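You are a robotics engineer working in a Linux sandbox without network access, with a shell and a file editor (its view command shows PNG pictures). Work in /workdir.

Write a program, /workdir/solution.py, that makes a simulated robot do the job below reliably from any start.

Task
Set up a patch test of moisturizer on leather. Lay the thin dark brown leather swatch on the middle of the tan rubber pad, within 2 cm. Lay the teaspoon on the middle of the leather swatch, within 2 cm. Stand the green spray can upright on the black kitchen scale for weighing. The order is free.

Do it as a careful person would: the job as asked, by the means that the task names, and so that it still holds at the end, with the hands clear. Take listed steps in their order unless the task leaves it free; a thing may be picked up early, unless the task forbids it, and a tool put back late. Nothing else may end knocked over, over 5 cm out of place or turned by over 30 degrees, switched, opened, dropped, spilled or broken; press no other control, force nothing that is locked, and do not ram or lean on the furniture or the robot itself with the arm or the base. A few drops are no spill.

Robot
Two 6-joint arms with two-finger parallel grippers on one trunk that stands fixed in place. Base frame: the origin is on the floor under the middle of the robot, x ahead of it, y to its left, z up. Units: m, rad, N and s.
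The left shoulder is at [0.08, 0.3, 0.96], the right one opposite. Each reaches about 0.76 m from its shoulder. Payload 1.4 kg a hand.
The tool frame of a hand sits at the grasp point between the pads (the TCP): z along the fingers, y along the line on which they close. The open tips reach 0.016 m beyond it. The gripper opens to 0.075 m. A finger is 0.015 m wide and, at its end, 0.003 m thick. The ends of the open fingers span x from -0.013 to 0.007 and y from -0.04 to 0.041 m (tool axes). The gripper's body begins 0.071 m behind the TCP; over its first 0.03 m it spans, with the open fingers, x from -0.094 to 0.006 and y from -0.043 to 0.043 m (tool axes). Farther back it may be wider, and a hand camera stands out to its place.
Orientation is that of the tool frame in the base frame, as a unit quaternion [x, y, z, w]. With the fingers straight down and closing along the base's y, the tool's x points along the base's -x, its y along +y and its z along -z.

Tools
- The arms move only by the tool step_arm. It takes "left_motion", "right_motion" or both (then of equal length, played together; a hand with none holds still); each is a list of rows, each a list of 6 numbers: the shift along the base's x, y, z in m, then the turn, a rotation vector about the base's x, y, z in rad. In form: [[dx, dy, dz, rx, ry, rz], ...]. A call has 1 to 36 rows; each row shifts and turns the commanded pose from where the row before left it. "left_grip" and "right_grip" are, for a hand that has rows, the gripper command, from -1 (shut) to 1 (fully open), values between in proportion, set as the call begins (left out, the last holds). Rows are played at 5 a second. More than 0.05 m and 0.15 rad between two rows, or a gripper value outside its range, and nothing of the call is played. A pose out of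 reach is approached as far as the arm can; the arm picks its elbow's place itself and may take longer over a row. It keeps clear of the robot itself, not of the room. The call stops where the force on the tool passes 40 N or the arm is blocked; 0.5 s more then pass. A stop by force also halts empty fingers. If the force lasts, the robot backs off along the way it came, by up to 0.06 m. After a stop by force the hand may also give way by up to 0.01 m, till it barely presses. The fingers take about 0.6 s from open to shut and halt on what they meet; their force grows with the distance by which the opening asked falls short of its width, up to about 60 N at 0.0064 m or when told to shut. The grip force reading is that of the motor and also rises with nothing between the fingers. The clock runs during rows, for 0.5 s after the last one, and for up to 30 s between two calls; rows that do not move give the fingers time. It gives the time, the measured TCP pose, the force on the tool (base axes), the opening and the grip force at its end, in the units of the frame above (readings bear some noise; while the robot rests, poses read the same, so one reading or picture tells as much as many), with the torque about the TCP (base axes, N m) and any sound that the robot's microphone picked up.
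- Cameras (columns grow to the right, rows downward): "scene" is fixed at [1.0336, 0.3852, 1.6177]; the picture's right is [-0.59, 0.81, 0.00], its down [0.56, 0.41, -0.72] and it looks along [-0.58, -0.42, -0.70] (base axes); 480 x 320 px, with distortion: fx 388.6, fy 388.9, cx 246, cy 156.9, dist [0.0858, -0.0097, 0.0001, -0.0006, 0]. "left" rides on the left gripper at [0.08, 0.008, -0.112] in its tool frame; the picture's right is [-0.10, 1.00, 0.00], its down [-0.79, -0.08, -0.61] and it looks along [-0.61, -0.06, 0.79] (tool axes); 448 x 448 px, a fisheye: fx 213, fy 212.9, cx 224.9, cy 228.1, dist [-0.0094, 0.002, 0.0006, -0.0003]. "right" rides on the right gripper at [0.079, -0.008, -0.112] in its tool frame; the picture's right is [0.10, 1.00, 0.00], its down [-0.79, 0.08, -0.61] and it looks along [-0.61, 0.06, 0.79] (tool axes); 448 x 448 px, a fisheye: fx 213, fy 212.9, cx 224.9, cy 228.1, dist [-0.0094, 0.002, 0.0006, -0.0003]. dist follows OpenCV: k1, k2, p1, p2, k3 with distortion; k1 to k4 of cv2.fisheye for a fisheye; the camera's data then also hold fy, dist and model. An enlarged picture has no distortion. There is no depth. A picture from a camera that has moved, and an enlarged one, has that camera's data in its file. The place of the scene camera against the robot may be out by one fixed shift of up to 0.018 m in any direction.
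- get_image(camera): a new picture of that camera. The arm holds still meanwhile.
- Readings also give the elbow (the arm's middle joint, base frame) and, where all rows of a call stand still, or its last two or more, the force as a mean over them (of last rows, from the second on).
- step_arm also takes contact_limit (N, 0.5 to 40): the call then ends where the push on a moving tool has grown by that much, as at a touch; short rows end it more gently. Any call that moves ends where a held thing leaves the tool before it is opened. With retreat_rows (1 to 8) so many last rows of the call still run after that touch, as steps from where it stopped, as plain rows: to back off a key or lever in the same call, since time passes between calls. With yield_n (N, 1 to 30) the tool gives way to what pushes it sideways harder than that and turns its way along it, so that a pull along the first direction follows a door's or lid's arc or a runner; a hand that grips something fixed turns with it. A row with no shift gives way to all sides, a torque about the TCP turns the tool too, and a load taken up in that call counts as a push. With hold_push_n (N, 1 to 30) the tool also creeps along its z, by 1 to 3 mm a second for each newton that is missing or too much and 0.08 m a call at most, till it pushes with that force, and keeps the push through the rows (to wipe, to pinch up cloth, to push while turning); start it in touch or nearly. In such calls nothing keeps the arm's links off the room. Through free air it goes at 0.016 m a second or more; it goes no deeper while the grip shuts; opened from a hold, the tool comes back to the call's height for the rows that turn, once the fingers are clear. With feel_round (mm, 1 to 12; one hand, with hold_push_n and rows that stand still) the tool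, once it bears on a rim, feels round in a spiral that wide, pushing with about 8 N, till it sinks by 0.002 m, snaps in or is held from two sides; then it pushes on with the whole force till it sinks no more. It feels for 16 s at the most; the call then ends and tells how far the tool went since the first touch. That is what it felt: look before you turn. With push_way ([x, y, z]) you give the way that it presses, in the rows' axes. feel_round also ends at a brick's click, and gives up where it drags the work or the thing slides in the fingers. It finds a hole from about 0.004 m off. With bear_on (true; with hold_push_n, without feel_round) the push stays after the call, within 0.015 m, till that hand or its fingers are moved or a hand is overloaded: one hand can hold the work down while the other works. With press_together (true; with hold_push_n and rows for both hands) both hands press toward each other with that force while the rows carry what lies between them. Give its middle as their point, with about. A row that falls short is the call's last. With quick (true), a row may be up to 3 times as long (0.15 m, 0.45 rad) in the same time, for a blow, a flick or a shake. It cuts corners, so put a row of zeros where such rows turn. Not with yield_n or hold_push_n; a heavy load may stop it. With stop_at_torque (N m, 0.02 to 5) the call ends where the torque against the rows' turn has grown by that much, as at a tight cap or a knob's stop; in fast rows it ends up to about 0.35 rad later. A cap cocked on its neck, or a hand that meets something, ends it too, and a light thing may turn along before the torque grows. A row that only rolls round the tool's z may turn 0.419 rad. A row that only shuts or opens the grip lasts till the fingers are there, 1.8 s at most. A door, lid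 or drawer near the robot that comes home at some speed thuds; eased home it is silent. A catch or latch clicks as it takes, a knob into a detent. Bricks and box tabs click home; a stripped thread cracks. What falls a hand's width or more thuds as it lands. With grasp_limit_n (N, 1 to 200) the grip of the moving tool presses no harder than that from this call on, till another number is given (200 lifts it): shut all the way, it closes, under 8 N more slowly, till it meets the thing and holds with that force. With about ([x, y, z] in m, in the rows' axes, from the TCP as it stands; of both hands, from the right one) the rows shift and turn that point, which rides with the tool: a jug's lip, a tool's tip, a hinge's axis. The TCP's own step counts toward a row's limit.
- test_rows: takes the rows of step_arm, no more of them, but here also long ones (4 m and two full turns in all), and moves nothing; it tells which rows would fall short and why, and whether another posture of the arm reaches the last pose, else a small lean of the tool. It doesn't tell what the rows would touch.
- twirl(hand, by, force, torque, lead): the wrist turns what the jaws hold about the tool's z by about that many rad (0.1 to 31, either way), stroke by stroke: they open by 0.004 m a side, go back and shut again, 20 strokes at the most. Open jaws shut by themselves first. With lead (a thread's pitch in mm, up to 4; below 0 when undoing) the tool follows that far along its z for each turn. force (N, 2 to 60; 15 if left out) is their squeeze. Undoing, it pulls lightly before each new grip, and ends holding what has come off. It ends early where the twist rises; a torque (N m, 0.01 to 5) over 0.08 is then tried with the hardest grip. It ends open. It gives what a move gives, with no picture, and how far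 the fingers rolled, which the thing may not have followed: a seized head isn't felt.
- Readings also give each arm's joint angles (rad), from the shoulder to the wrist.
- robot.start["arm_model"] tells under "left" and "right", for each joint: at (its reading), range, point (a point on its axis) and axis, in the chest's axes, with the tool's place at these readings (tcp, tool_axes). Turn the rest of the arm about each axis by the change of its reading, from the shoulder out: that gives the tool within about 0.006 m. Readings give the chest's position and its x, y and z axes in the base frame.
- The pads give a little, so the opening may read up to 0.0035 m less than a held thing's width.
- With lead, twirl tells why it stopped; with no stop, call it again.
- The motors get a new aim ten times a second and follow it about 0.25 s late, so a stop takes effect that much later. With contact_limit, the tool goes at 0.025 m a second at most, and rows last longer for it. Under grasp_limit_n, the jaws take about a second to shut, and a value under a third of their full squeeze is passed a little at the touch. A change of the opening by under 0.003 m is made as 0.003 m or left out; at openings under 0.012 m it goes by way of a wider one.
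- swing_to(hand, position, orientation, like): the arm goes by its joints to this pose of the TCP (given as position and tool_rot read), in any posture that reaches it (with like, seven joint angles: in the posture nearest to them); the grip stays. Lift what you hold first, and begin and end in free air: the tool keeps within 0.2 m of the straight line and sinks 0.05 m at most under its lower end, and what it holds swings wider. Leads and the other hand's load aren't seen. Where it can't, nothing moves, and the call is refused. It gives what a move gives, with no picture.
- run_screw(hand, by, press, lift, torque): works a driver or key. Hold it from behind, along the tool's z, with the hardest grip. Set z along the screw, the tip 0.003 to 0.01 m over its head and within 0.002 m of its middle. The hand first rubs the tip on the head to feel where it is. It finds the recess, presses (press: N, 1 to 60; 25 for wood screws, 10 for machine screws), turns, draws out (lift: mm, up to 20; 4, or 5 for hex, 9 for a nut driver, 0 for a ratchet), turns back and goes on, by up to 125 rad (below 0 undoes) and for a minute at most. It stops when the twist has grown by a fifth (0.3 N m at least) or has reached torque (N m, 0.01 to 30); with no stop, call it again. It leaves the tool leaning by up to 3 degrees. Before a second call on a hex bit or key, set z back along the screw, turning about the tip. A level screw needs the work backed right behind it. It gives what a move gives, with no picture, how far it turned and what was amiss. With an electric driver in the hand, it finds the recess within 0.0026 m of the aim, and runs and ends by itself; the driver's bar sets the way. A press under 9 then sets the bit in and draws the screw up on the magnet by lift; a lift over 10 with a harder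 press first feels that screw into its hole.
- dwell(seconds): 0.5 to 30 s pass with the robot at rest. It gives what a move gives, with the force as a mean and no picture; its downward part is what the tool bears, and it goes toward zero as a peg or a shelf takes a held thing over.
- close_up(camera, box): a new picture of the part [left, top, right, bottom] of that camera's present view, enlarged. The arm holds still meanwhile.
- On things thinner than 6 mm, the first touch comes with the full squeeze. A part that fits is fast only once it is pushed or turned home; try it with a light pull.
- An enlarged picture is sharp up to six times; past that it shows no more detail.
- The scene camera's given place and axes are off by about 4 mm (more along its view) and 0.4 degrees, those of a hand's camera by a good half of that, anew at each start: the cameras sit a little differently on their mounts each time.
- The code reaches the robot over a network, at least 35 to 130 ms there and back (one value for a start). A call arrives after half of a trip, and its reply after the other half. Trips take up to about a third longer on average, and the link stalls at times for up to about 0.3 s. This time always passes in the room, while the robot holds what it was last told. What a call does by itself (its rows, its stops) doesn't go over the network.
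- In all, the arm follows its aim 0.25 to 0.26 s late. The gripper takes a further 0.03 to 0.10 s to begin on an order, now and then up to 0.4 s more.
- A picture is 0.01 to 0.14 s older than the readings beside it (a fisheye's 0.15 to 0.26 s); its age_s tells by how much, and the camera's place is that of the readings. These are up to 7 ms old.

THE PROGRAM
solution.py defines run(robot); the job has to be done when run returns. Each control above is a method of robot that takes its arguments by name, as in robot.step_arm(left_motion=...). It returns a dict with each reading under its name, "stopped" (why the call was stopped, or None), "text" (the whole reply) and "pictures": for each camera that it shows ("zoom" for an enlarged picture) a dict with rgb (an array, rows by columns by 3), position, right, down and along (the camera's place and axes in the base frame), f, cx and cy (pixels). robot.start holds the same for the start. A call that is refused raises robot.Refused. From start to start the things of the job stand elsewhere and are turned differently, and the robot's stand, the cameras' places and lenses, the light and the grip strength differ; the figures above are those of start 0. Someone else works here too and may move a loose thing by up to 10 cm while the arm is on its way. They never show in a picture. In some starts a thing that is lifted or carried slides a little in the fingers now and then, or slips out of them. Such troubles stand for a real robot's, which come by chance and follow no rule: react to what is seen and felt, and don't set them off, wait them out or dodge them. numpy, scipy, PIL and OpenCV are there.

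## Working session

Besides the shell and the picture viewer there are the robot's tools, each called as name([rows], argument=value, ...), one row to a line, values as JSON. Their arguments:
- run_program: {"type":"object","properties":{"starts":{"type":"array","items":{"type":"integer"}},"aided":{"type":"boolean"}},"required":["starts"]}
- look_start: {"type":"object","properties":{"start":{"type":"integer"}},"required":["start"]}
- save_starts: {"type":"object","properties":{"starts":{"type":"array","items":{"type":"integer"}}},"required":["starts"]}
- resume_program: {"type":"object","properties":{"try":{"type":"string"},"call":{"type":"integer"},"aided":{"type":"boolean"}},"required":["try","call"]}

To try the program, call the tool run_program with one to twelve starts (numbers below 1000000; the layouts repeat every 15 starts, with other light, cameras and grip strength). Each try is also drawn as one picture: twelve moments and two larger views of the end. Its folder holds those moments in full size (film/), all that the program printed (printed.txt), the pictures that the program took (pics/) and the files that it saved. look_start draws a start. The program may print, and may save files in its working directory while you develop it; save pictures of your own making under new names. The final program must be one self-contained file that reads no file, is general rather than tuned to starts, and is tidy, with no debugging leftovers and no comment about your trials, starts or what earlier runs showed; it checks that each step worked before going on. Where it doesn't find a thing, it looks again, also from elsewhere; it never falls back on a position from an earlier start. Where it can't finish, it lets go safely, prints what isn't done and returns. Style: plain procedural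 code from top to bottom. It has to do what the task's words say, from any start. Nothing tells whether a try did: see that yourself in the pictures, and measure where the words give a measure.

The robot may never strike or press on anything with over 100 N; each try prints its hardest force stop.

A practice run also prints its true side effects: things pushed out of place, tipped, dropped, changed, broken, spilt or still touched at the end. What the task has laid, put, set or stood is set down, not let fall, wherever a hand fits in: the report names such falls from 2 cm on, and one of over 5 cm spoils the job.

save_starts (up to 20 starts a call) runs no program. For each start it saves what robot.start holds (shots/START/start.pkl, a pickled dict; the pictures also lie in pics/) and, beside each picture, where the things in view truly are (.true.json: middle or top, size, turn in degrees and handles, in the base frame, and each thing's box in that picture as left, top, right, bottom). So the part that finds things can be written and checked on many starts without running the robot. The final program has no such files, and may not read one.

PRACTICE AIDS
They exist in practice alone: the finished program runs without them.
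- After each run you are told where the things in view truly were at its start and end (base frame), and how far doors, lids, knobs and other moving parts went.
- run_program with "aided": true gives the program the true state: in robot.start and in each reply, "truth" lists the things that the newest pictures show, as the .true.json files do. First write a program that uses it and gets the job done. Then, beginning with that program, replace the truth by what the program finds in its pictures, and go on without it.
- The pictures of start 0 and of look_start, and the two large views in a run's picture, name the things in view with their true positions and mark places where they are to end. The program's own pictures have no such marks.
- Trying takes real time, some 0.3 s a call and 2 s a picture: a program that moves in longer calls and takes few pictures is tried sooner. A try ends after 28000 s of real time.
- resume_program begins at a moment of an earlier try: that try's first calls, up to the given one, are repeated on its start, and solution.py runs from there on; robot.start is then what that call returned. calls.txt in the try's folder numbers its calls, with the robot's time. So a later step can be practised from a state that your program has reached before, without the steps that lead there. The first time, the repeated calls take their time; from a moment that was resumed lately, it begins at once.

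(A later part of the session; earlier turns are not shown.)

```bash
cd /workdir && cat parts/10_head.py parts/20_vision.py
```

```text
"""Patch test: leather swatch onto the pad, spray can onto the scale, teaspoon onto the swatch.

The scene camera finds the things by colour and outline. The hand camera measures each one again
from close by, in the frame of the arm's own readings, before it is gripped or laid on.
A pose is a pair (position, rotation matrix). Lengths are in m, angles in rad.
"""
import itertools

import cv2
import numpy as np
from scipy.spatial import ConvexHull
from scipy.spatial.transform import Rotation

DEG = np.pi / 180
UP = np.array([0.0, 0.0, 1.0])

# Heights of the surfaces that things rest on.
TABLE = 0.914
PAD_TOP = TABLE + 0.012
SCALE_TOP = TABLE + 0.018
POT_TOP = TABLE + 0.095
CAN_RADIUS = 0.026


# ---------------------------------------------------------------- geometry

def turn(vector):
    """The rotation matrix of a rotation vector, or of each in a list."""
    vector = np.asarray(vector, float)
    return cv2.Rodrigues(vector)[0] if vector.ndim == 1 else Rotation.from_rotvec(vector).as_matrix()


def turn_between(a, b):
    return Rotation.from_matrix(b @ a.T).as_rotvec()


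def heading(vector):
    return np.arctan2(vector[1], vector[0])


def level(angle):
    return np.array([np.cos(angle), np.sin(angle), 0.0])


def apart(a, b):
    """Distance between two points as seen from above."""
    return float(np.hypot(a[0] - b[0], a[1] - b[1]))


def at_height(point, z):
    return np.array([point[0], point[1], z])


def join(a, b):
    """Pose b, given in the frame of pose a, in the frame that a is given in."""
    return a[0] + a[1] @ b[0], a[1] @ b[1]


def inverse(a):
    return -a[1].T @ a[0], a[1].T


def moved(pose, shift):
    return pose[0] + shift, pose[1]


def backed(pose, back, up=0.0):
    """A tool pose drawn back along its fingers, and raised."""
    return moved(pose, up * UP - back * pose[1][:, 2])


def pointing(yaw, pitch, roll=0.0):
    """Tool axes with the fingers toward yaw, dipped by pitch; at roll 0 they close level."""
    return turn(yaw * UP) @ turn([0, np.pi / 2 + pitch, 0]) @ turn(roll * UP)


def raised(swatch):
    """Whether the swatch lies up on the pot of cotton buds."""
    return swatch[0][2] > TABLE + 0.055


def lying(can):
    return can[1][2, 2] < 0.7


def lying_can(middle, yaw):
    """The pose of a can that lies with its middle over this point of the ground and its top toward yaw."""
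    return middle + CAN_RADIUS * UP - 0.1 * level(yaw), pointing(yaw, 0)


def slab(length, width, corner, layers):
    """Points on a box with rounded corners; layers are (height, inset)."""
    points = []
    for (z, inset), k, a in itertools.product(layers, range(4), (0, 30, 60, 90)):
        middle = np.sign(level((90 * k + 45) * DEG)) * [length / 2 - corner, width / 2 - corner, 0]
        points.append(middle + (corner - inset) * level((90 * k + a) * DEG) + z * UP)
    return np.array(points)


def spoon_rim():
    """The rim of the teaspoon, in order round it; its bowl is at +x."""
    side = [(-0.069, 0.0035, 0.002), (-0.064, 0.0046, 0.002), (-0.046, 0.0042, 0.002), (-0.026, 0.0035, 0.005),
            (-0.002, 0.0027, 0.010), (0.017, 0.0022, 0.013), (0.023, 0.003, 0.012)]
    side += [(0.0465 - 0.0235 * np.cos(a), 0.0145 * np.sin(a), 0.010) for a in np.arange(25, 180, 15) * DEG]
    return np.vstack([side, (np.array(side) * [1, -1, 1])[::-1]])


# Each thing's points, about the middle of its underside.
SHAPE = {
    "pad": slab(0.15, 0.2, 0.006, [(0.002, 0), (0.009, 0), (0.012, 0.003)]),
    "scale": slab(0.17, 0.22, 0.017, [(0.014, 0), (0.018, 0.0005)]),
    "swatch": np.array([(x, s * y, z) for x, y in [(-0.074, 0.0595), (0.059, 0.060), (0.074, 0.045)]
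                        for s in (1, -1) for z in (0, 0.002)]),
    "can": np.array([r * level(a) + z * UP for a in np.arange(0, 360, 15) * DEG for z, r in
                     [(0.001, 0.024), (0.006, 0.026), (0.125, 0.026), (0.145, 0.0245), (0.17, 0.0215),
                      (0.204, 0.0165), (0.221, 0.0145)]]),
    "spoon": spoon_rim(),
}

# Tones against the table top, each with its spread: log brightness, log red/green, log green/blue.
# A second tone is that of a side in the shade, or of a glossy surface where it mirrors the light.
TONE = {
    "table": [((0.0, 0.0, 0.0), (0.5, 0.07, 0.07))],
    "pad": [((-0.44, 0.26, 0.19), (0.35, 0.07, 0.07))],
    "swatch": [((-1.05, 0.35, 0.29), (0.30, 0.11, 0.12)), ((-0.83, 0.24, 0.08), (0.19, 0.06, 0.07))],
    "can": [((-0.15, -0.07, 0.09), (0.45, 0.045, 0.06)), ((-0.45, -0.04, 0.16), (0.4, 0.04, 0.06))],
    "scale": [((-1.40, 0.03, 0.03), (0.45, 0.08, 0.16)), ((-0.70, 0.02, -0.17), (0.25, 0.06, 0.07))],
}


# ---------------------------------------------------------------- pictures

def project(view, points):
    """Pixels (column, row) at which a picture shows points of the base frame."""
    d = (np.asarray(points, float) - view["position"]) @ np.array([view["right"], view["down"], view["along"]]).T
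    side = np.maximum(np.hypot(d[..., 0], d[..., 1]), 1e-9)
    if view.get("model") == "fisheye":
        r = np.arctan2(side, d[..., 2])
    else:
        r = np.minimum(side / np.maximum(d[..., 2], 1e-6), 20.0 if view.get("model") is None else 2.0)
    k = view.get("dist", (0, 0))
    r = r * (1 + k[0] * r ** 2 + k[1] * r ** 4) / side
    return np.stack([view["cx"] + view["f"] * r * d[..., 0],
                     view["cy"] + view.get("fy", view["f"]) * r * d[..., 1]], -1)


def in_picture(view, pixels):
    rows, columns = view["rgb"].shape[:2]
    inside = (pixels > 2).all(-1) & (pixels < [columns - 3, rows - 3]).all(-1)
    if view.get("model") == "fisheye":
        inside &= np.hypot(pixels[..., 0] - view["cx"], pixels[..., 1] - view["cy"]) < 1.03 * view["f"]
    return inside


def sample(image, pixels):
    return cv2.remap(image, pixels.astype(np.float32), None, cv2.INTER_LINEAR, borderMode=cv2.BORDER_REPLICATE)


def grid(z, step):
    """Points that cover the work area at one height."""
    x, y = np.meshgrid(np.arange(0.15, 1.05, step), np.arange(-0.7, 0.7, step), indexing="ij")
    return np.dstack([x, y, np.full_like(x, z)])


def develop(picture, white=None):
    """A picture with its tones, measured against the table top's (white)."""
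    light = np.log(cv2.GaussianBlur(picture["rgb"].astype(np.float32), (0, 0), 0.8) + 6)
    tone = np.dstack([light[..., 1], light[..., 0] - light[..., 1], light[..., 1] - light[..., 2]])
    if white is None:
        pixels = project(picture, grid(TABLE, 0.005)[56:140, 50:230])
        pixels = np.unique((pixels[in_picture(picture, pixels)] // 2 * 2).astype(int), axis=0)
        pixels = pixels[picture["rgb"][pixels[:, 1], pixels[:, 0]].max(-1) < 245]
        seen = tone[pixels[:, 1], pixels[:, 0]] if len(pixels) > 200 else tone.reshape(-1, 3)
        seen = seen[seen[:, 0] >= np.percentile(seen[:, 0], 40)]
        white = np.median(seen[seen[:, 1] <= np.percentile(seen[:, 1], 20) + 0.12], axis=0)
    tone = tone - white
    tone[..., 1:] *= np.clip((255 - picture["rgb"].max(-1, keepdims=True)) / 12, 0, 1)
    return dict(picture, white=white, tone=tone)


def likeness(view, kind):
    """For each pixel, from 0 to 1, how much it looks like a part of that thing."""
    return np.max([np.exp(-0.5 * (((view["tone"] - mean) / spread) ** 2).sum(-1))
                   for mean, spread in np.float32(TONE[kind])], 0)


def outline(view, kind, pose, count=120):
    """Points along a thing's outline in a picture, and the outward directions there."""
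    points = SHAPE[kind] @ pose[1].T + pose[0]
    rays = points - view["position"]
    rays /= np.linalg.norm(rays, axis=1, keepdims=True)
    order = np.arange(len(points))
    if kind != "spoon":
        frame = np.linalg.svd(rays.mean(0)[None])[2]
        flat = rays @ frame[1:].T / np.maximum(np.abs(rays @ frame[0]), 0.05)[:, None]
        order = ConvexHull(flat, qhull_options="QJ").vertices
    order = np.append(order, order[0])
    way = np.append(0, np.cumsum(np.linalg.norm(np.diff(rays[order], axis=0), axis=1)))
    stops = np.linspace(0, way[-1], count, endpoint=False)
    rim = np.stack([np.interp(stops, way, points[order, k]) for k in range(3)], 1)
    pixels = project(view, rim)
    tangent = np.roll(pixels, -1, 0) - np.roll(pixels, 1, 0)
    outward = tangent[:, ::-1] * [1, -1] / (np.linalg.norm(tangent, axis=1, keepdims=True) + 1e-9)
    return rim, outward * np.sign(np.sum(outward * (pixels - pixels.mean(0))))


def edge_strength(view, kind, like, pixels, outward, span):
    """From 0 to 1: how well the picture shows that thing's border at these pixels."""
    step = sample(view["tone"], pixels - span * outward) - sample(view["tone"], pixels + span * outward)
    step = np.linalg.norm(step * np.float32([1, 3, 3]), axis=-1)
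    if kind == "spoon":
        near, far = (sample(view["tone"], pixels + (s * span + 2) * outward)[..., 0] for s in (1, 3))
        weight = 1 / (1 + np.abs(near - far) / 0.25)
    else:
        inner, outer = (sample(like, pixels + s * (span + 1.5) * outward) for s in (-1, 1))
        # The scale's own shadow looks much like it, so there the outer side counts for less.
        weight = (0.15 + 0.85 * np.sqrt(inner)) * (1 - (0.25 if kind == "scale" else 0.6) * outer)
    return step / (step + 0.15) * weight * in_picture(view, pixels)


def spoon_range(view, points):
    """Whether points are near enough to the camera for a spoon to be made out there."""
    return np.linalg.norm(points - view["position"], axis=-1) < (0.33 if view.get("model") == "fisheye" else 3)


def stands_out(view, pose):
    """From 0 to 1: how well a spoon fits here, with all parts of its rim on sharp edges and no brown within."""
    rim, outward = outline(view, "spoon", pose)
    millimetre = max(1.0, 0.001 * view["f"] / np.linalg.norm(pose[0] - view["position"]))
    across = project(view, rim)[:, None] + millimetre * np.arange(-1.5, 6.1, 0.5)[:, None] * outward[:, None]
    tone = sample(view["tone"], across) * [1, 2, 2]
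    tone = (tone + np.roll(tone, 1, 0) + np.roll(tone, -1, 0)) / 3
    steps = np.linalg.norm(tone[:, 2:] - tone[:, :-2], axis=-1)
    clear = np.clip(steps[:, :5].max(1) / (steps[:, 8:].max(1) + 0.02) - 0.8, 0.03, 1)
    rimmed = np.prod([part.mean() for part in np.split(clear, (19, 38, 49, 60, 71, 82, 101))]) ** (1 / 8)
    inside = {"tone": sample(view["tone"], project(view, np.linspace(rim[1:60], rim[:60:-1], 7)[1:-1]))}
    brown = np.maximum(likeness(inside, "pad"), likeness(inside, "swatch")).mean()
    return rimmed * min(1.25 * (1 - brown), 1) * spoon_range(view, pose[0])


def leathery(view, pose):
    """Whether the inside of the swatch's outline at this pose has the swatch's tone, and not just the pad's."""
    rim = outline(view, "swatch", pose)[0] - pose[0]
    inside = {"tone": sample(view["tone"], project(view, pose[0] + np.linspace(0.7 * rim, 0.9 * rim, 3)))}
    return likeness(inside, "swatch").mean() > 0.7 * likeness(inside, "pad").mean()


def fit_together(view, things, pivot, spread):
    """Lay the outlines of things on a picture, by one shift and one turn about a pivot, each within its spread.

    Gives that move as a pose, and for each thing the share of its outline that lies on clear edges.
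    """
    spread, like = np.array(spread, float), {kind: likeness(view, kind) for kind in things if kind in TONE}

    def change(x):
        axes = turn(x[3:] * spread[3:])
        return pivot + x[:3] * spread[:3] - axes @ pivot, axes

    def shown(rim, xs):
        points = (rim - pivot) @ turn(xs[:, 3:] * spread[3:]).transpose(0, 2, 1)
        return project(view, points + (pivot + xs[:, :3] * spread[:3])[:, None])

    def edges(kind, x, reach):
        """Along an outline: how far off the nearest edge is, how clear it is, and how x moves the outline."""
        rim, outward = outline(view, kind, join(change(x), things[kind]))
        pixels = shown((rim - change(x)[0]) @ change(x)[1], x + np.vstack([np.zeros(6), 0.01 * np.eye(6)]))
        steps = np.linspace(-reach, reach, 41)
        strength = edge_strength(view, kind, like.get(kind), pixels[0][:, None] + steps[:, None] * outward[:, None],
                                 outward[:, None], 1.0)
        crest = np.maximum(strength - 0.85 * strength.max(1, keepdims=True), 0)
        crest *= np.abs(steps - steps[strength.argmax(1), None]) < 2
        return (crest @ steps / (crest.sum(1) + 1e-9), np.minimum(strength.max(1) / 0.3, 1) ** 2,
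                np.sum((pixels[1:] - pixels[0]) * outward, -1).T / 0.01, in_picture(view, pixels[0]))

    def ranked(trials):
        scores = -0.003 * (trials ** 2).sum(1)
        for kind, pose in things.items():
            rim, outward = outline(view, kind, pose, int(80 / len(things) ** 0.5))
            scores += edge_strength(view, kind, like.get(kind), shown(rim, trials), outward, 2.5).mean(1)
        return trials[np.argsort(-scores)]

    trials, starts = np.random.default_rng(0).normal(size=(6000, 6)), 6
    nearer = ranked(trials)
    if list(things) == ["spoon"]:
        nearer, starts = ranked(np.array([ranked(x + 0.3 * trials[:200])[0] for x in nearer[:40]])), 12
    slack = [[max(1.2, 0.0015 * len(things) ** 0.5 * view["f"] / np.linalg.norm(pose[0] - view["position"]))]
             for pose in things.values()]
    best = (-1.0, np.zeros(6), np.zeros(len(things)))
    for x in nearer[:starts]:
        for reach in (4, 4, 3, 3, 2, 2) if list(things) == ["spoon"] else (12, 9, 6, 4, 3, 3):
            miss, clear, slope, inside = map(np.concatenate, zip(*(edges(kind, x, reach) for kind in things)))
            step = np.zeros(6)
            for _ in range(4):
                weight = 0.2 * clear / (1 + ((miss - slope @ step) / (0.5 + reach / 4)) ** 2)
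                step = np.linalg.solve(slope.T * weight @ slope + np.eye(6), slope.T @ (weight * miss) - x)
            x = x + step
        on_edge = clear.reshape(len(things), -1) * (np.abs(miss - slope @ step).reshape(len(things), -1) < slack)
        shares = on_edge.mean(1) / np.maximum(inside.reshape(len(things), -1).mean(1), 0.75)
        if "spoon" in things:
            shares[list(things).index("spoon")] = stands_out(view, join(change(x), things["spoon"]))
        if shares.sum() - 0.004 * x @ x > best[0] and np.abs(x).max() < 5:
            best = (shares.sum() - 0.004 * x @ x, x, shares)
    return change(best[1]), dict(zip(things, map(float, best[2])))


def fit(view, kind, guess, spread):
    """A thing's pose in a picture, near a guess, and the share of its outline that is seen."""
    change, shares = fit_together(view, {kind: guess}, guess[0], spread)
    return join(change, guess), shares[kind]


def from_above(view, image, places):
    pixels = project(view, places)
    return sample(image, pixels) * in_picture(view, pixels)


def table_edge(view):
    """The x of the table's near edge: the farthest line along y across which the brightness steps."""
    places = grid(TABLE, 0.005)[:70, 70:220]
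    light, seen = from_above(view, view["tone"][..., 0], places), in_picture(view, project(view, places))
    steps = np.sort(np.abs(light[2:] - light[:-2]) * (seen[2:] & seen[:-2]), axis=1)[:, -70]
    return places[np.flatnonzero(steps >= min(0.3 * steps.max(), 0.12))[-1], 0, 0]


def odd_one_out(view, places, step):
    """For each place, from 0 to 1: how much the picture differs there from the ground round it."""
    fine = cv2.resize(places, None, fx=2, fy=2)
    pixels = project(view, fine)
    seen = sample(view["rgb"], pixels)
    ground = cv2.medianBlur(seen, int(0.018 / step) * 2 + 1)
    to_tone = np.float32([[0, 1.5, 0], [1, -1.5, 1.5], [0, 0, -1.5]])
    change = np.log((seen + np.float32(6)) / (ground + np.float32(6))) @ to_tone
    odd = (1 - np.exp(-(change ** 2).sum(-1) / 0.15 ** 2)) * (in_picture(view, pixels) & spoon_range(view, fine))
    return cv2.resize(odd, places.shape[1::-1], interpolation=cv2.INTER_AREA)


def footprint_scores(view, kind, places, step):
    """For each place and a number of yaws: how well a lying thing and the ground round it match the picture."""
    points = SHAPE[kind]
    if kind == "can":
        foot, axes = lying_can(np.zeros(3), 0)
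        points = points @ axes.T + foot
    places = places + 0.7 * points[:, 2].max() * UP
    if kind == "spoon":
        like = odd_one_out(view, places, step)
        known = np.max([likeness(view, k) for k in ("table", "pad", "swatch", "scale")], 0)
        ground = from_above(view, 0.3 + 0.7 * known, places) * (1 - like)
    else:
        like = from_above(view, likeness(view, kind), places)
        ground = from_above(view, likeness(view, "table") if kind == "scale" else 1 - likeness(view, kind), places)
    parts = [points[points[:, 0] * s > 0.02 * s] for s in (1, -1)] if kind == "spoon" else [points]
    yaws = np.arange(0, 360, 5) * DEG if kind == "spoon" else np.arange(0, 180, 10) * DEG
    size, scores = int((np.linalg.norm(points[:, :2], axis=1).max() + 0.03) / step), []
    for yaw in yaws:
        bodies = np.zeros((len(parts), 2 * size + 1, 2 * size + 1), np.uint8)
        for body, part in zip(bodies, parts):
            corners = ((part @ turn(yaw * UP).T)[:, 1::-1] / step + size) * 16
            cv2.fillConvexPoly(body, cv2.convexHull(corners.astype(np.int32)), 1, shift=4)
        away = cv2.distanceTransform(1 - bodies.max(0), cv2.DIST_L2, 3) * step
        ring = (away > 0.006) & (away < 0.025)
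        filled = [cv2.filter2D(like, -1, np.float32(body / body.sum())) for body in bodies]
        scores.append(np.prod(filled, 0) * cv2.filter2D(ground, -1, np.float32(ring / ring.sum())) ** 2)
    return np.array(scores), yaws


def column_scores(view, places):
    """For each place: how well an upright can there matches the picture."""
    like = likeness(view, "can")
    across = np.cross(places - view["position"], UP)
    across /= np.linalg.norm(across, axis=-1, keepdims=True) + 1e-9
    inside, left, right = (np.mean([from_above(view, like, places + z * UP + side * across)
                                    for z in np.arange(-0.01, 0.235, 0.02)], 0) for side in (0, 0.038, -0.038))
    beyond = np.mean([from_above(view, like, places + z * UP) for z in (-0.08, -0.06, 0.27, 0.29)], 0)
    return (inside - (left + right) / 2 - 0.3 * beyond)[None], [0.0]


def candidates(view, kind, z, edge, count, upright=False):
    """The likeliest poses of a thing that rests at height z, with their scores, from a whole picture."""
    step = 0.0025 if kind == "spoon" else 0.005
    places = grid(z, step)
    scores, yaws = column_scores(view, places) if upright else footprint_scores(view, kind, places, step)
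    best, found = scores.max(0) * (places[..., 0] > edge + 0.01), []
    for _ in range(count):
        i, j = np.unravel_index(best.argmax(), best.shape)
        place, yaw = places[i, j], yaws[scores[:, i, j].argmax()]
        pose = lying_can(place, yaw) if kind == "can" and not upright else (place, turn(yaw * UP))
        found.append((float(best[i, j]), pose))
        best[np.linalg.norm(places - place, axis=-1) < 0.07] = -1
    return found
```

```bash
cd /workdir && cat parts/30_arm.py parts/40_plan.py
```

```text
# ---------------------------------------------------------------- the arms

BASE = {"left": np.array([0.06, 0.3, 0.96]), "right": np.array([0.06, -0.3, 0.96])}
SHOULDER, UPPER_ARM, FOREARM, WRIST, ELBOW_BEND = 0.02, 0.264, 0.2522, 0.0738, 0.2395
WRIST_TO_TCP = np.array([0.044, 0.0, 0.167])
LOWEST = np.array([-2.5, -1.5, ELBOW_BEND + 0.1, -1.535, -1.535, -2.05])
HIGHEST = np.array([2.5, 2.05, 3.05, 1.535, 1.535, 2.05])
OPEN = 0.075
TIP = 0.016
WIDTH = {"swatch": (0.0006, 0.005), "can": (0.048, 0.056), "spoon": (0.0008, 0.012)}  # the opening on each, well held

# Balls (x, y, z, radius) that cover the gripper's body and the camera on its stalk, in tool axes.
HAND_BALLS = [(x, y, -0.085, 0.022) for x in (-0.012, -0.044, -0.076) for y in (-0.026, 0, 0.026)] + [
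    (-0.044, 0, -0.13, 0.035), (-0.044, 0, -0.167, 0.035), (0.005, 0, -0.118, 0.01), (0.03, 0, -0.118, 0.01),
    (0.055, 0, -0.118, 0.01), (0.083, 0, -0.117, 0.018)]

reading = {}  # the robot's latest readings
bias = {}  # for each hand: the shift and the turn from its pose as read to its pose as seen
world = {}  # the pose at which each thing was last seen
table = {}  # where its near edge is
load = {}  # for a hand that holds a thing: its kind and its pose in tool axes
fallen = set()  # things that have slipped out and have not been set down since


class Setback(Exception):
    """A step did not go as planned, and has to be begun again."""


def tool(hand):
    """The tool's pose as read, corrected by what its camera has seen."""
    shift, twist = bias[hand]
    return (np.array(reading[hand + "_position"]) + shift,
            twist @ Rotation.from_quat(reading[hand + "_tool_rot"]).as_matrix())


def gap(hand):
    return reading[hand + "_finger_gap"]


def hangs_by_neck(hand):
    return hand in load and load[hand][0] == "can" and gap(hand) < WIDTH["can"][0]


def joints(hand, pose):
    """The six joint angles for a tool pose; None where it is too far away."""
    axes = bias[hand][1].T @ pose[1]
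    wrist = pose[0] - bias[hand][0] - axes @ WRIST_TO_TCP - BASE[hand]
    swing = heading(wrist)
    flat = turn(-swing * UP) @ axes
    pitch = np.arctan2(-flat[2, 2], flat[0, 2])
    out = np.hypot(wrist[0], wrist[1]) - SHOULDER - WRIST * np.cos(pitch)
    up = wrist[2] + WRIST * np.sin(pitch)
    cosine = (out ** 2 + up ** 2 - UPPER_ARM ** 2 - FOREARM ** 2) / (2 * UPPER_ARM * FOREARM)
    if abs(cosine) > 1:
        return None
    fold = np.arccos(cosine)
    lean = np.arctan2(out, up) - np.arctan2(FOREARM * np.sin(fold), UPPER_ARM + FOREARM * cosine)
    return np.array([swing, lean, fold + ELBOW_BEND, np.pi / 2 + pitch - lean - fold - ELBOW_BEND,
                     np.arcsin(np.clip(flat[1, 2], -1, 1)), np.arctan2(flat[1, 0], flat[1, 1])])


def posture(hand, q):
    """The tool pose for joint angles, and balls (x, y, z, radius) that cover the arm up to the wrist."""
    swing = turn(q[0] * UP)
    shoulder = BASE[hand] + bias[hand][0] + swing @ [SHOULDER, 0, 0]
    elbow = shoulder + swing @ turn([0, q[1], 0]) @ UP * UPPER_ARM
    knuckle = elbow + swing @ turn([0, q[1] + q[2] - ELBOW_BEND, 0]) @ UP * FOREARM
    link = swing @ turn([0, q[1] + q[2] + q[3], 0])
    wrist = knuckle + link @ UP * WRIST
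    axes = link @ turn([-q[4], 0, 0]) @ turn(q[5] * UP)
    points = [*np.linspace(shoulder, elbow, 5)[2:], *np.linspace(elbow, knuckle, 6)[1:], wrist - 0.06 * link[:, 0]]
    return (wrist + axes @ WRIST_TO_TCP, bias[hand][1] @ axes), np.c_[points, np.full(len(points), 0.04)]


def arm_balls(hand, q, opening, held=None):
    """Balls that cover an arm, its hand and what it holds."""
    pose, arm = posture(hand, q)
    balls = HAND_BALLS + [(x, side * (opening / 2 + y), z, radius) for side in (1, -1) for x, y, z, radius in
                          [(-0.002, 0, 0.011, 0.006), (-0.006, 0.002, -0.012, 0.009),
                           (-0.012, 0.006, -0.035, 0.013), (-0.022, 0.008, -0.056, 0.016)]]
    if held:
        cover = {"can": [(0, 0, z, CAN_RADIUS) for z in (0.026, 0.07, 0.115, 0.16, 0.2)],
                 "swatch": [(x, y, 0, 0.004) for x in np.linspace(-0.07, 0.07, 7) for y in np.linspace(-0.056, 0.056, 6)],
                 "spoon": [(x, 0, 0.012, 0.012) for x in (-0.06, -0.03, 0.03, 0.06)]}[held[0]]
        balls = balls + [(*(held[1][0] + held[1][1] @ ball[:3]), ball[3]) for ball in cover]
    balls = np.array(balls)
    return np.vstack([arm, np.c_[balls[:, :3] @ pose[1].T + pose[0], balls[:, 3]]])


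def obstacles(hand, without=()):
    """Upright blocks to keep clear of. Rows: x, y, yaw, half length, half width, rounding, bottom, top."""
    wall = min([-0.62] + [pose[0][1] - 0.1 for pose in world.values()])
    blocks = [(0, wall - 1, 0, 3, 1, 0, 0, 3), (-0.05, 0, 0, 0, 0, 0.06, 0, 3), (-1.25, 0, 0, 1, 3, 0, 0, 3)]
    if "table" not in without:
        blocks.append((0, 0, 0, 3, 3, 0, 0, TABLE))
    sizes = {"pad": (0.075, 0.1, 0, 0.012), "scale": (0.085, 0.11, 0, 0.018), "swatch": (0.074, 0.06, 0, 0.003),
             "spoon": (0.06, 0, 0.015, 0.014), "pot": (0, 0, 0.037, 0.095), "can": (0, 0, CAN_RADIUS, 0.225)}
    for kind, (place, axes) in world.items():
        if kind in without:
            continue
        if kind == "can" and lying((place, axes)):
            middle = place + 0.11 * axes[:, 2]
            blocks.append((*middle[:2], heading(axes[:, 2]), 0.09, 0, CAN_RADIUS, 0, place[2] + CAN_RADIUS))
        else:
            blocks.append((*place[:2], heading(axes[:, 0]), *sizes[kind][:3], place[2], place[2] + sizes[kind][3]))
    other = "left" if hand == "right" else "right"
    blocks += [(x, y, 0, 0, 0, r, z - r, z + r) for x, y, z, r in arm_balls(other, present_joints(other), OPEN)]
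    return np.array(blocks, float)


def present_joints(hand):
    q = reading[hand + "_joint angles"]
    found = joints(hand, tool(hand))
    return found if found is not None else np.array([heading(tool(hand)[0] - BASE[hand]), q[1], q[3], q[4], 0, 0])


def clearance(balls, blocks):
    """The least distance between any ball and any block."""
    dx, dy = balls[:, 0, None] - blocks[:, 0], balls[:, 1, None] - blocks[:, 1]
    cos, sin = np.cos(blocks[:, 2]), np.sin(blocks[:, 2])
    aside = np.hypot(np.maximum(np.abs(dx * cos + dy * sin) - blocks[:, 3], 0),
                     np.maximum(np.abs(dy * cos - dx * sin) - blocks[:, 4], 0)) - blocks[:, 5]
    over = np.maximum(blocks[:, 6] - balls[:, 2, None], balls[:, 2, None] - blocks[:, 7])
    distance = np.hypot(np.maximum(aside, 0), np.maximum(over, 0)) + np.minimum(np.maximum(aside, over), 0)
    return float((distance - balls[:, 3, None]).min())


def slack(q):
    """How much farther the arm could stretch."""
    return (UPPER_ARM + FOREARM) * (1 - np.cos((q[2] - ELBOW_BEND) / 2))


def room(hand, poses, blocks, opening, held=None):
    """The least room at these tool poses, to obstacles and to the arm's limits; below 0 where one fails."""
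    angles = [joints(hand, pose) for pose in poses]
    if any(q is None for q in angles):
        return -1.0
    spare = min(min(0.15 * np.minimum(q - LOWEST, HIGHEST - q).min(), 4 * slack(q)) for q in angles)
    return spare if spare < 0 else min(spare, *(clearance(arm_balls(hand, q, opening, held), blocks) for q in angles))


def play(robot, hand, poses, opening=None, still=1, **options):
    """Lead the tool through poses, as far as it can reach them."""
    poses = [tool(hand)] + list(poses)
    rows = [[*map(float, b[0] - a[0]), *map(float, turn_between(a[1], b[1]))] for a, b in zip(poses, poses[1:])]
    rows += [[0.0] * 6] * still
    if opening is not None:
        options[hand + "_grip"] = float(2 * opening / OPEN - 1)
    for first in range(0, len(rows), 36):
        before = gap(hand)
        reading.update(robot.step_arm(**{hand + "_motion": rows[first:first + 36]}, **options))
        if hand in load and gap(hand) < WIDTH[load[hand][0]][0] / 2:
            kind, in_hand = load.pop(hand)
            world[kind] = join(tool(hand), in_hand)
            fallen.add(kind)
            raise Setback(f"the {kind} has slipped out of the {hand} hand")
        if hangs_by_neck(hand) and gap(hand) < before - 0.002:
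            raise Setback("the can has slid down in the fingers")
        if reading["stopped"]:
            raise Setback(f"the {hand} arm was stopped: {reading['stopped']}")
        if "out of reach" in reading["text"]:
            return


def straight(start, end, step):
    twist = turn_between(start[1], end[1])
    count = int(max(np.linalg.norm(end[0] - start[0]) / step, np.linalg.norm(twist) / min(5 * step, 0.12))) + 1
    return [(start[0] + (end[0] - start[0]) * t, turn(twist * t) @ start[1]) for t in np.arange(1, count + 1) / count]


def move(robot, hand, pose, step=0.015, within=0.003, opening=None):
    """Go straight to a pose, and make up for what the soft joints fall short."""
    for _ in range(3):
        play(robot, hand, straight(tool(hand), pose, step), opening)
        if np.linalg.norm(tool(hand)[0] - pose[0]) < within:
            return
    if np.linalg.norm(tool(hand)[0] - pose[0]) > 0.015 + within:
        raise Setback(f"the {hand} arm does not get where it should")


def way(*stops):
    """Joint angles from each stop to the next."""
    return np.vstack([np.linspace(a, b, int(np.abs(b - a).max() / 0.04) + 2)[1:] for a, b in zip(stops, stops[1:])])


def detours(hand, start, goal):
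    """Indirect ways between two postures: with the arm drawn back, with the tool level, and by scattered stops."""
    drawn_back = [np.array([0, -a, b, a - b + c, 0, 0]) for a, b, c in [
        (0, 0, 0), (0.08, 0.05, 0), (0.2, 0, 0), (0.2, 0.25, 0), (0.3, 0.4, 0), (0.5, 0.3, 0), (0.6, 0.8, 0),
        (0.9, 0.8, 0), (0.4, 0, -0.4)]]
    stops = [[start + a, goal + b] for a, b in itertools.product(drawn_back, repeat=2)]
    ends = [posture(hand, q)[0] for q in (start, goal)]
    for rise, t in itertools.product((0, 0.015, 0.03, 0.06), (0, 0.3)):
        z = max(pose[0][2] for pose in ends) + rise
        stops.append([joints(hand, (at_height(a[0] + t * (b[0] - a[0]), z), a[1])) for a, b in (ends, ends[::-1])])
    rng = np.random.default_rng(0)
    stops += [[start + t * (goal - start) + rng.normal(size=6) * [0.3, 0.4, 0.4, 0.4, 0.2, 0] for t in shares]
              for shares in [(0.5,), (0.2, 0.8)] * 60]
    return [way(start, *np.clip(between, LOWEST + [0.05, 0.05, 0.4, 0.05, 0.05, 0.05], HIGHEST - 0.05), goal)
            for between in stops if all(q is not None for q in between)]


def route(hand, goal, opening):
    """Joint angles along a short, low way to the goal that keeps clear of everything known."""
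    start, held = present_joints(hand), load.get(hand)
    blocks = obstacles(hand, held[:1] if held else ())
    ends = [clearance(arm_balls(hand, q, opening, held), blocks) for q in (start, goal)]

    def shortfall(path, enough=0.035):
        """How far the way comes nearer to things than it should; at its ends it may be as near as they are."""
        steps = np.arange(len(path))
        wanted = np.minimum(enough, np.minimum(ends[0] + 0.002 * steps, ends[1] + 0.002 * steps[::-1]) - 0.004)
        return max(need - clearance(arm_balls(hand, q, opening, held), blocks) for q, need in zip(path, wanted))

    def cost(path):
        return len(path) + (200 * max(posture(hand, q)[0][0][2] for q in path[::3]) if held else 0)

    best = (shortfall(way(start, goal)), way(start, goal))
    for path in sorted(detours(hand, start, goal), key=cost) if best[0] > 0 else []:
        best = min(best, (shortfall(path), path), key=lambda pair: pair[0])
        if best[0] <= 0:
            break
    if shortfall(best[1], 0.01) > 0:
        raise Setback(f"no clear way for the {hand} arm")
    return best[1]


def travel(robot, hand, pose, opening=None, within=0.006):
    """Go to a pose through free air."""
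    goal, step = joints(hand, pose), 0.02 if hand in load else 0.04
    if goal is None:
        raise Setback(f"out of the {hand} arm's reach")
    for _ in range(3):
        poses = [tool(hand)]
        path = [posture(hand, q)[0] for q in route(hand, goal, max(gap(hand), opening or 0))]
        for here, ahead in zip(path, path[1:] + [None]):
            if (ahead is None or np.linalg.norm(ahead[0] - poses[-1][0]) > step
                    or np.linalg.norm(turn_between(poses[-1][1], ahead[1])) > 0.11):
                poses += straight(poses[-1], here, step)
        play(robot, hand, poses[1:], opening)
        short = np.linalg.norm(tool(hand)[0] - pose[0])
        if short < within:
            return
        if short < 0.04:
            return move(robot, hand, pose, within=within)
    raise Setback(f"the {hand} arm does not get where it should")


# ---------------------------------------------------------------- choosing grips

SWATCH_DIP, SWATCH_LETGO_DIP = 14 * DEG, 24 * DEG
CAN_GRIP_HEIGHT = 0.118
ARCH = np.array([-0.004, 0, 0.009])  # where the spoon's handle is pinched


def best_of(options, what):
    """The option with the highest worth, from (room, liking, option); room counts up to 0.025."""
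    options = [(min(spare, 0.025) + liking, option) for spare, liking, option in options if spare > 0.002]
    if not options:
        raise Setback(f"no way to {what}")
    return max(options, key=lambda pair: pair[0])


def outside(kind, places):
    """How far places lie beyond a flat thing's outline, as seen from above; below 0 within it."""
    sides = ConvexHull(SHAPE[kind][:, :2]).equations
    return ((np.asarray(places) - world[kind][0]) @ world[kind][1][:, :2] @ sides[:, :2].T + sides[:, 2]).max(-1)


def overlap(kind, pose, other):
    """How far a thing at this pose reaches over another."""
    points = SHAPE[kind] @ pose[1].T + pose[0]
    return -outside(other, np.linspace(points[:, None], points, 6)).min()


def run_to(kind, start, direction, limit, beyond):
    """How far it is along a line until one is this far beyond a thing's outline, or back within that."""
    steps = np.arange(0, limit + 0.001, 0.001)
    out = outside(kind, start + steps[:, None] * direction) > beyond
    return min(steps[out != out[0]], default=limit)


def awkward(hand, pose):
    """A small cost for a wrist that is bent sideways and for an arm that is nearly straight."""
    q = joints(hand, pose)
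    return 0.0 if q is None else 0.005 * abs(q[4]) + 0.3 * max(0.04 - slack(q), 0)


def yaws_toward(hand, place, step=10):
    return heading(place - BASE[hand]) + np.arange(-60, 61, step) * DEG


def swatch_laid(in_hand, yaw):
    """The held swatch's pose on the pad's middle, with the fingers toward yaw."""
    return at_height(world["pad"][0], PAD_TOP), turn((yaw - heading(in_hand[1][2])) * UP)


def swatch_laying(in_hand, yaw):
    """Tool poses that lay the held swatch on the pad's middle: far edge down, near edge down, fingers out."""
    laid, ahead = swatch_laid(in_hand, yaw), level(yaw)
    flat = join(laid, inverse(in_hand))
    hinge = np.cross(UP, ahead)
    far = laid[0] + ahead * (SHAPE["swatch"] @ laid[1].T @ ahead).max()
    dip = turn(SWATCH_DIP * hinge)
    leaning = (far + dip @ (flat[0] - far), dip @ flat[1])
    axes = pointing(yaw, SWATCH_LETGO_DIP, np.sign(flat[1][2, 1]) * np.pi / 2)
    low = (at_height(flat[0] - 0.004 * ahead, PAD_TOP + 0.022), axes)
    return leaning, low, moved(low, -0.05 * ahead)


def plan_swatch_laying(hand, in_hand):
    """The worth of the best way to lay the held swatch, and the fingers' yaw for it."""
    blocks, options = obstacles(hand, ("swatch", "pad")), []
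    for yaw in yaws_toward(hand, world["pad"][0]):
        leaning, low, out = swatch_laying(in_hand, yaw)
        spare = min(room(hand, [moved(leaning, 0.02 * UP), moved(leaning, 0.07 * UP)], blocks, 0, ("swatch", in_hand)),
                    room(hand, [moved(pose, 0.01 * UP) for pose in (low, out)] + [moved(out, 0.1 * UP)], blocks, 0.02))
        askew = abs(swatch_laid(in_hand, yaw)[1][:, 0] @ world["pad"][1][:, 0])
        options.append((spare, -awkward(hand, leaning) - 0.003 * askew, yaw))
    return best_of(options, "lay the swatch on the pad")


def plan_swatch_grip():
    """The hand and the tool pose, in the swatch's frame, to take it by its faces where it overhangs."""
    swatch, options = world["swatch"], []
    for hand in BASE:
        blocks = obstacles(hand, ("swatch", "pot"))
        for roll in (np.pi / 2, -np.pi / 2):
            grips = []
            for yaw, aside in itertools.product(yaws_toward(hand, swatch[0]), (-0.03, 0, 0.03)):
                ahead = swatch[1].T @ level(yaw)
                tip = aside * np.cross(UP, ahead) - np.sqrt(0.056 ** 2 - aside ** 2) * ahead
                place = swatch[0] + swatch[1] @ tip
                depth = run_to("swatch", place, -level(yaw), 0.1, 0)
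                if depth < 0.022 or outside("swatch", place) > -0.016:
                    continue
                grip = (tip - (TIP + max(depth - 0.032, 0)) * ahead + 0.001 * UP, pointing(heading(ahead), 0, roll))
                pose = join(swatch, grip)
                spare = min(room(hand, [pose, backed(pose, 0.06), backed(pose, 0, 0.05)], blocks, 0.06),
                            room(hand, [backed(pose, 0.06, 0.05)], blocks, 0) - 0.005)
                grips.append((spare, -awkward(hand, pose) + 0.3 * min(depth, 0.03) - 0.05 * abs(aside), grip))
            try:
                worth, grip = best_of(grips, "grip the swatch")
                options.append((1, worth + plan_swatch_laying(hand, inverse(grip))[0], (hand, grip)))
            except Setback:
                continue
    return best_of(options, "take the swatch to the pad")[1]


def swatch_strokes(goal):
    """Ways for a fingertip to slide the lying swatch toward a goal: (what it gains, where it lands, its stroke).

    It pushes square on a rear edge, on the pad or up to the pad, or else drags on top, where it slips part of the way.
    """
    middle, axes = world["swatch"]
    offset, length = at_height(goal - middle, 0), apart(goal, middle)
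    on_top = middle - 0.025 * offset / length + 0.002 * UP
    strokes = [(min(0.15 * length, 0.006), on_top, offset * min(1.8, 0.07 / length))]
    for quarter, aside in itertools.product(range(4), (0, 0.015, -0.015)):
        ahead = level(heading(axes[:, 0]) + quarter * np.pi / 2)
        edge = middle + aside * np.cross(UP, ahead) - SHAPE["swatch"][:, quarter % 2].max() * ahead
        need = np.clip(offset @ ahead, 0, 0.09)
        if outside("pad", edge - 0.011 * ahead) < -0.002:
            start, stroke = at_height(edge - 0.011 * ahead, PAD_TOP), need + 0.006
        elif outside("pad", edge) > 0.008:
            need = run_to("pad", edge, ahead, need, 0.004)
            start, stroke = at_height(edge - 0.024 * ahead, TABLE), need + 0.017
        else:
            continue
        if need > 0.004:
            strokes.append((length - apart(offset, need * ahead) - 0.1 * abs(aside), start, stroke * ahead))
    return strokes


def plan_swatch_slide(goal):
    """The hand, the tool pose at which its shut fingertips land, and their stroke, to slide the swatch."""
    options = []
    for (gain, start, stroke), hand in itertools.product(swatch_strokes(goal), BASE):
        blocks = obstacles(hand, ("swatch", "pad", "table"))
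        for pitch, yaw in itertools.product(np.arange(45, 91, 7.5) * DEG, yaws_toward(hand, start, 20)):
            axes = pointing(yaw, pitch)
            pose = (start - TIP * axes[:, 2], axes)
            path = [moved(pose, t * stroke) for t in (0, 0.33, 0.67, 1)]
            spare = room(hand, path + [backed(pose, 0.03, 0.03), moved(path[-1], 0.03 * UP)], blocks, 0)
            options.append((spare, 2 * gain + 0.03 * pitch - awkward(hand, pose), (hand, pose, stroke)))
    return best_of(options, "slide the swatch")[1]


def scale_pan():
    """The middle of the weighing pan. The scale's display is at its -y end."""
    return join(world["scale"], (np.array([0, 0.018, 0.018]), np.eye(3)))[0]


def on_pan(place, within):
    return np.abs((place - scale_pan()) @ world["scale"][1])[:2].max() < within


def over_scale(hand, pose):
    """Where a can is held before it is stood at this tool pose: higher, and nearer to the shoulder."""
    return moved(pose, 0.04 * UP - 0.02 * level(heading(pose[0] - BASE[hand])))


def plan_can_standing(hand, in_hand, start, doubt=0.0):
    """The worth of the best way to stand the held can on the scale from a tool pose, and the can's pose there.

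    The scale may be nearer than it seems by doubt.
    """
    blocks, options, start = obstacles(hand, ("can", "scale")), [], joints(hand, start)
    for dx, dy in itertools.product(np.arange(-0.048 - doubt, 0.041, 0.008), (-0.032, -0.016, 0, 0.016, 0.032)):
        foot = scale_pan() + world["scale"][1] @ [dx, dy, 0]
        for yaw in heading(foot - BASE[hand]) + np.arange(-30, 31, 7.5) * DEG:
            stood = (foot, turn((yaw - heading(in_hand[1][2])) * UP))
            pose = join(stood, inverse(in_hand))
            spare = room(hand, [pose, over_scale(hand, pose), backed(pose, 0.06, 0.02)], blocks, OPEN)
            options.append((spare, -awkward(hand, pose) - 14 * np.hypot(dx, dy) ** 2, stood))
    options = sorted((o for o in options if o[0] > 0), key=lambda o: -min(o[0], 0.025) - o[1])[:25]
    for k, (spare, liking, stood) in enumerate(options):
        path = way(start, joints(hand, over_scale(hand, join(stood, inverse(in_hand))))) if start is not None else []
        blocked = any(clearance(arm_balls(hand, q, 0.05, ("can", in_hand)), blocks) < 0 for q in path[::2])
        options[k] = (spare, liking - 0.012 * blocked, stood)
    return best_of(options, "stand the can on the scale")


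def plan_can_rest(hand, in_hand):
    """The held can's pose on the nearest clear place, on the table or on the scale."""
    can, options = join(tool(hand), in_hand), []
    blocks = {TABLE: obstacles(hand, ("can", "table")), SCALE_TOP: obstacles(hand, ("can", "table", "scale"))}
    for dx, dy in itertools.product(np.arange(-0.09, 0.091, 0.01), repeat=2):
        foot = can[0] + [dx, dy, 0]
        z = SCALE_TOP if on_pan(foot, 0.04) else TABLE
        stood = (at_height(foot, z), turn(np.cross(can[1][:, 2], UP)) @ can[1])
        pose = join(stood, inverse(in_hand))
        if foot[0] > min(world["can"][0][0], world["pad"][0][0]) - 0.03:
            spare = room(hand, [pose, moved(pose, 0.03 * UP)], blocks[z], OPEN, ("can", in_hand))
            options.append((spare - 0.006, -np.hypot(dx, dy), stood))
    return best_of(options, "put the can down")[1]


def can_nearing(hand, pose, back):
    """A tool pose drawn back from a grip on the can: level where it stands, and less steep where it lies."""
    if pose[1][2, 2] > -0.5:
        return moved(pose, -back * level(heading(pose[1][:, 2])))
    rise = 10 * back * max(-pose[1][2, 2] - 0.7, 0) * np.cross(level(heading(pose[0] - BASE[hand])), UP)
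    return backed((pose[0], turn(rise) @ pose[1]), back)


def can_grips(hand, can, pitch, blocks, height=CAN_GRIP_HEIGHT, roll=0.0):
    """Options (room, liking, tool pose in the can's frame) to grip a can; the fingers dip footward by pitch."""
    options = []
    for yaw in (-0.22, 0, 0.22) if lying(can) else yaws_toward(hand, can[0]) - heading(can[1][:, 0]):
        grip = backed((height * UP, pointing(yaw, pitch, roll)), 0.004 * lying(can))
        pose = join(can, grip)
        path = [can_nearing(hand, pose, back) for back in (0, 0.05, 0.1)] + [moved(pose, 0.04 * UP)]
        options.append((room(hand, path, blocks, OPEN), -awkward(hand, pose), grip))
    return options


def plan_can_grip():
    """The hand and the tool pose, in the can's frame, to take it round its body so that it can be stood."""
    can, options = world["can"], []
    for hand, pitch in itertools.product(BASE, np.array([0, 4, 8, 12, 16]) * DEG):
        try:
            blocks = obstacles(hand, ("can", "table") if lying(can) else ("can",))
            worth, grip = best_of(can_grips(hand, can, pitch, blocks), "grip the can")
            lifted = moved(join(can, grip), 0.04 * UP)
            options.append((1, worth + plan_can_standing(hand, inverse(grip), lifted, 0.024)[0], (hand, grip)))
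        except Setback:
            continue
    return best_of(options, "take the can to the scale")[1]


def plan_can_relay(hand, in_hand):
    """The worth of the best place to lay the held can so that it can be taken from straight above, and its pose there."""
    blocks, options = obstacles(hand, ("can", "table")), []
    for dx, dy, yaw in itertools.product((0.05, 0.08, 0.11, 0.14), np.arange(-0.15, 0.16, 0.05),
                                         np.arange(-120, 121, 15) * DEG):
        can = lying_can(np.array([table["edge"] + dx, BASE[hand][1] + dy, TABLE]), yaw)
        pose = join(can, inverse(in_hand))
        spare = room(hand, [pose, moved(pose, 0.04 * UP), backed(pose, 0.05)], blocks, OPEN, ("can", in_hand))
        if spare > 0:
            spare = min(spare, max(option[0] for option in can_grips(hand, can, 4 * DEG, blocks)))
            options.append((spare, 0.05 * dx - 0.01 * apart(can[0], world["can"][0]) - awkward(hand, pose), can))
    return best_of(options, "lay the can within easy reach")


def plan_can_fetch():
    """The hand and the tool pose, in the can's frame, to take a lying can in a way that only serves to move it."""
    options = []
    styles = [(-52, 0.035, 0), (-45, 0.06, 0), (-30, 0.07, 0), (-15, 0.07, 0), (0, 0.07, 0)]
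    styles += [(pitch, CAN_GRIP_HEIGHT, np.pi) for pitch in (0, 15, 30, 45)]
    for hand, (pitch, height, roll) in itertools.product(BASE, styles):
        try:
            grips = can_grips(hand, world["can"], pitch * DEG, obstacles(hand, ("can", "table")), height, roll)
            worth, grip = best_of(grips, "grip the can")
            options.append((1, worth + plan_can_relay(hand, inverse(grip))[0] + 0.1 * height, (hand, grip)))
        except Setback:
            continue
    return best_of(options, "take up the lying can")[1]


def spoon_laying(in_hand, axes):
    """The tool pose, with these axes, at which the held spoon lies on the middle of the swatch."""
    return world["swatch"][0] + 0.002 * UP - axes @ in_hand[0], axes


def plan_spoon_laying(hand, in_hand, axes, tilts=(0,)):
    """The worth of the best way to turn the tool's axes to lay the spoon, and the axes then."""
    blocks, options = obstacles(hand, ("spoon", "swatch", "pad", "table")), []
    along = axes @ in_hand[1][:, 0]
    hinge = np.cross(UP, level(heading(along)))
    for yaw, tilt in itertools.product(np.arange(0, 360, 10) * DEG, tilts):
        pose = spoon_laying(in_hand, turn(yaw * UP) @ turn((np.arcsin(along[2]) + tilt) * hinge) @ axes)
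        spare = room(hand, [pose, moved(pose, 0.035 * UP), backed(pose, 0.03, 0.04)], blocks, 0.03, ("spoon", in_hand))
        across = abs(np.sin(heading(along) + yaw - heading(world["swatch"][1][:, 0])))
        options.append((spare, -awkward(hand, pose) - 0.012 * max(across - 0.5, 0) - 0.4 * abs(tilt), pose[1]))
    return best_of(options, "lay the spoon on the swatch")


def plan_spoon_grip():
    """The hand and the tool pose, in the spoon's frame, to pinch the arch of its handle."""
    spoon, options = world["spoon"], []
    for hand, pitch, yaw, roll in itertools.product(BASE, np.arange(45, 91, 5) * DEG, (0, np.pi), (0, np.pi)):
        axes = pointing(yaw, pitch, roll)
        grip = (at_height(ARCH, 0.002) - TIP * axes[:, 2], axes)
        pose = join(spoon, grip)
        spare = room(hand, [pose, moved(pose, 0.04 * UP), backed(pose, 0.03, 0.04)],
                     obstacles(hand, ("spoon", "swatch", "pad", "table")), 0.04)
        try:
            if spare > 0:
                liking = plan_spoon_laying(hand, inverse(grip), pose[1])[0] - awkward(hand, pose)
                options.append((spare, liking - 0.01 * abs(pitch - 70 * DEG), (hand, grip)))
        except Setback:
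            continue
    return best_of(options, "take the spoon to the swatch")[1]
```

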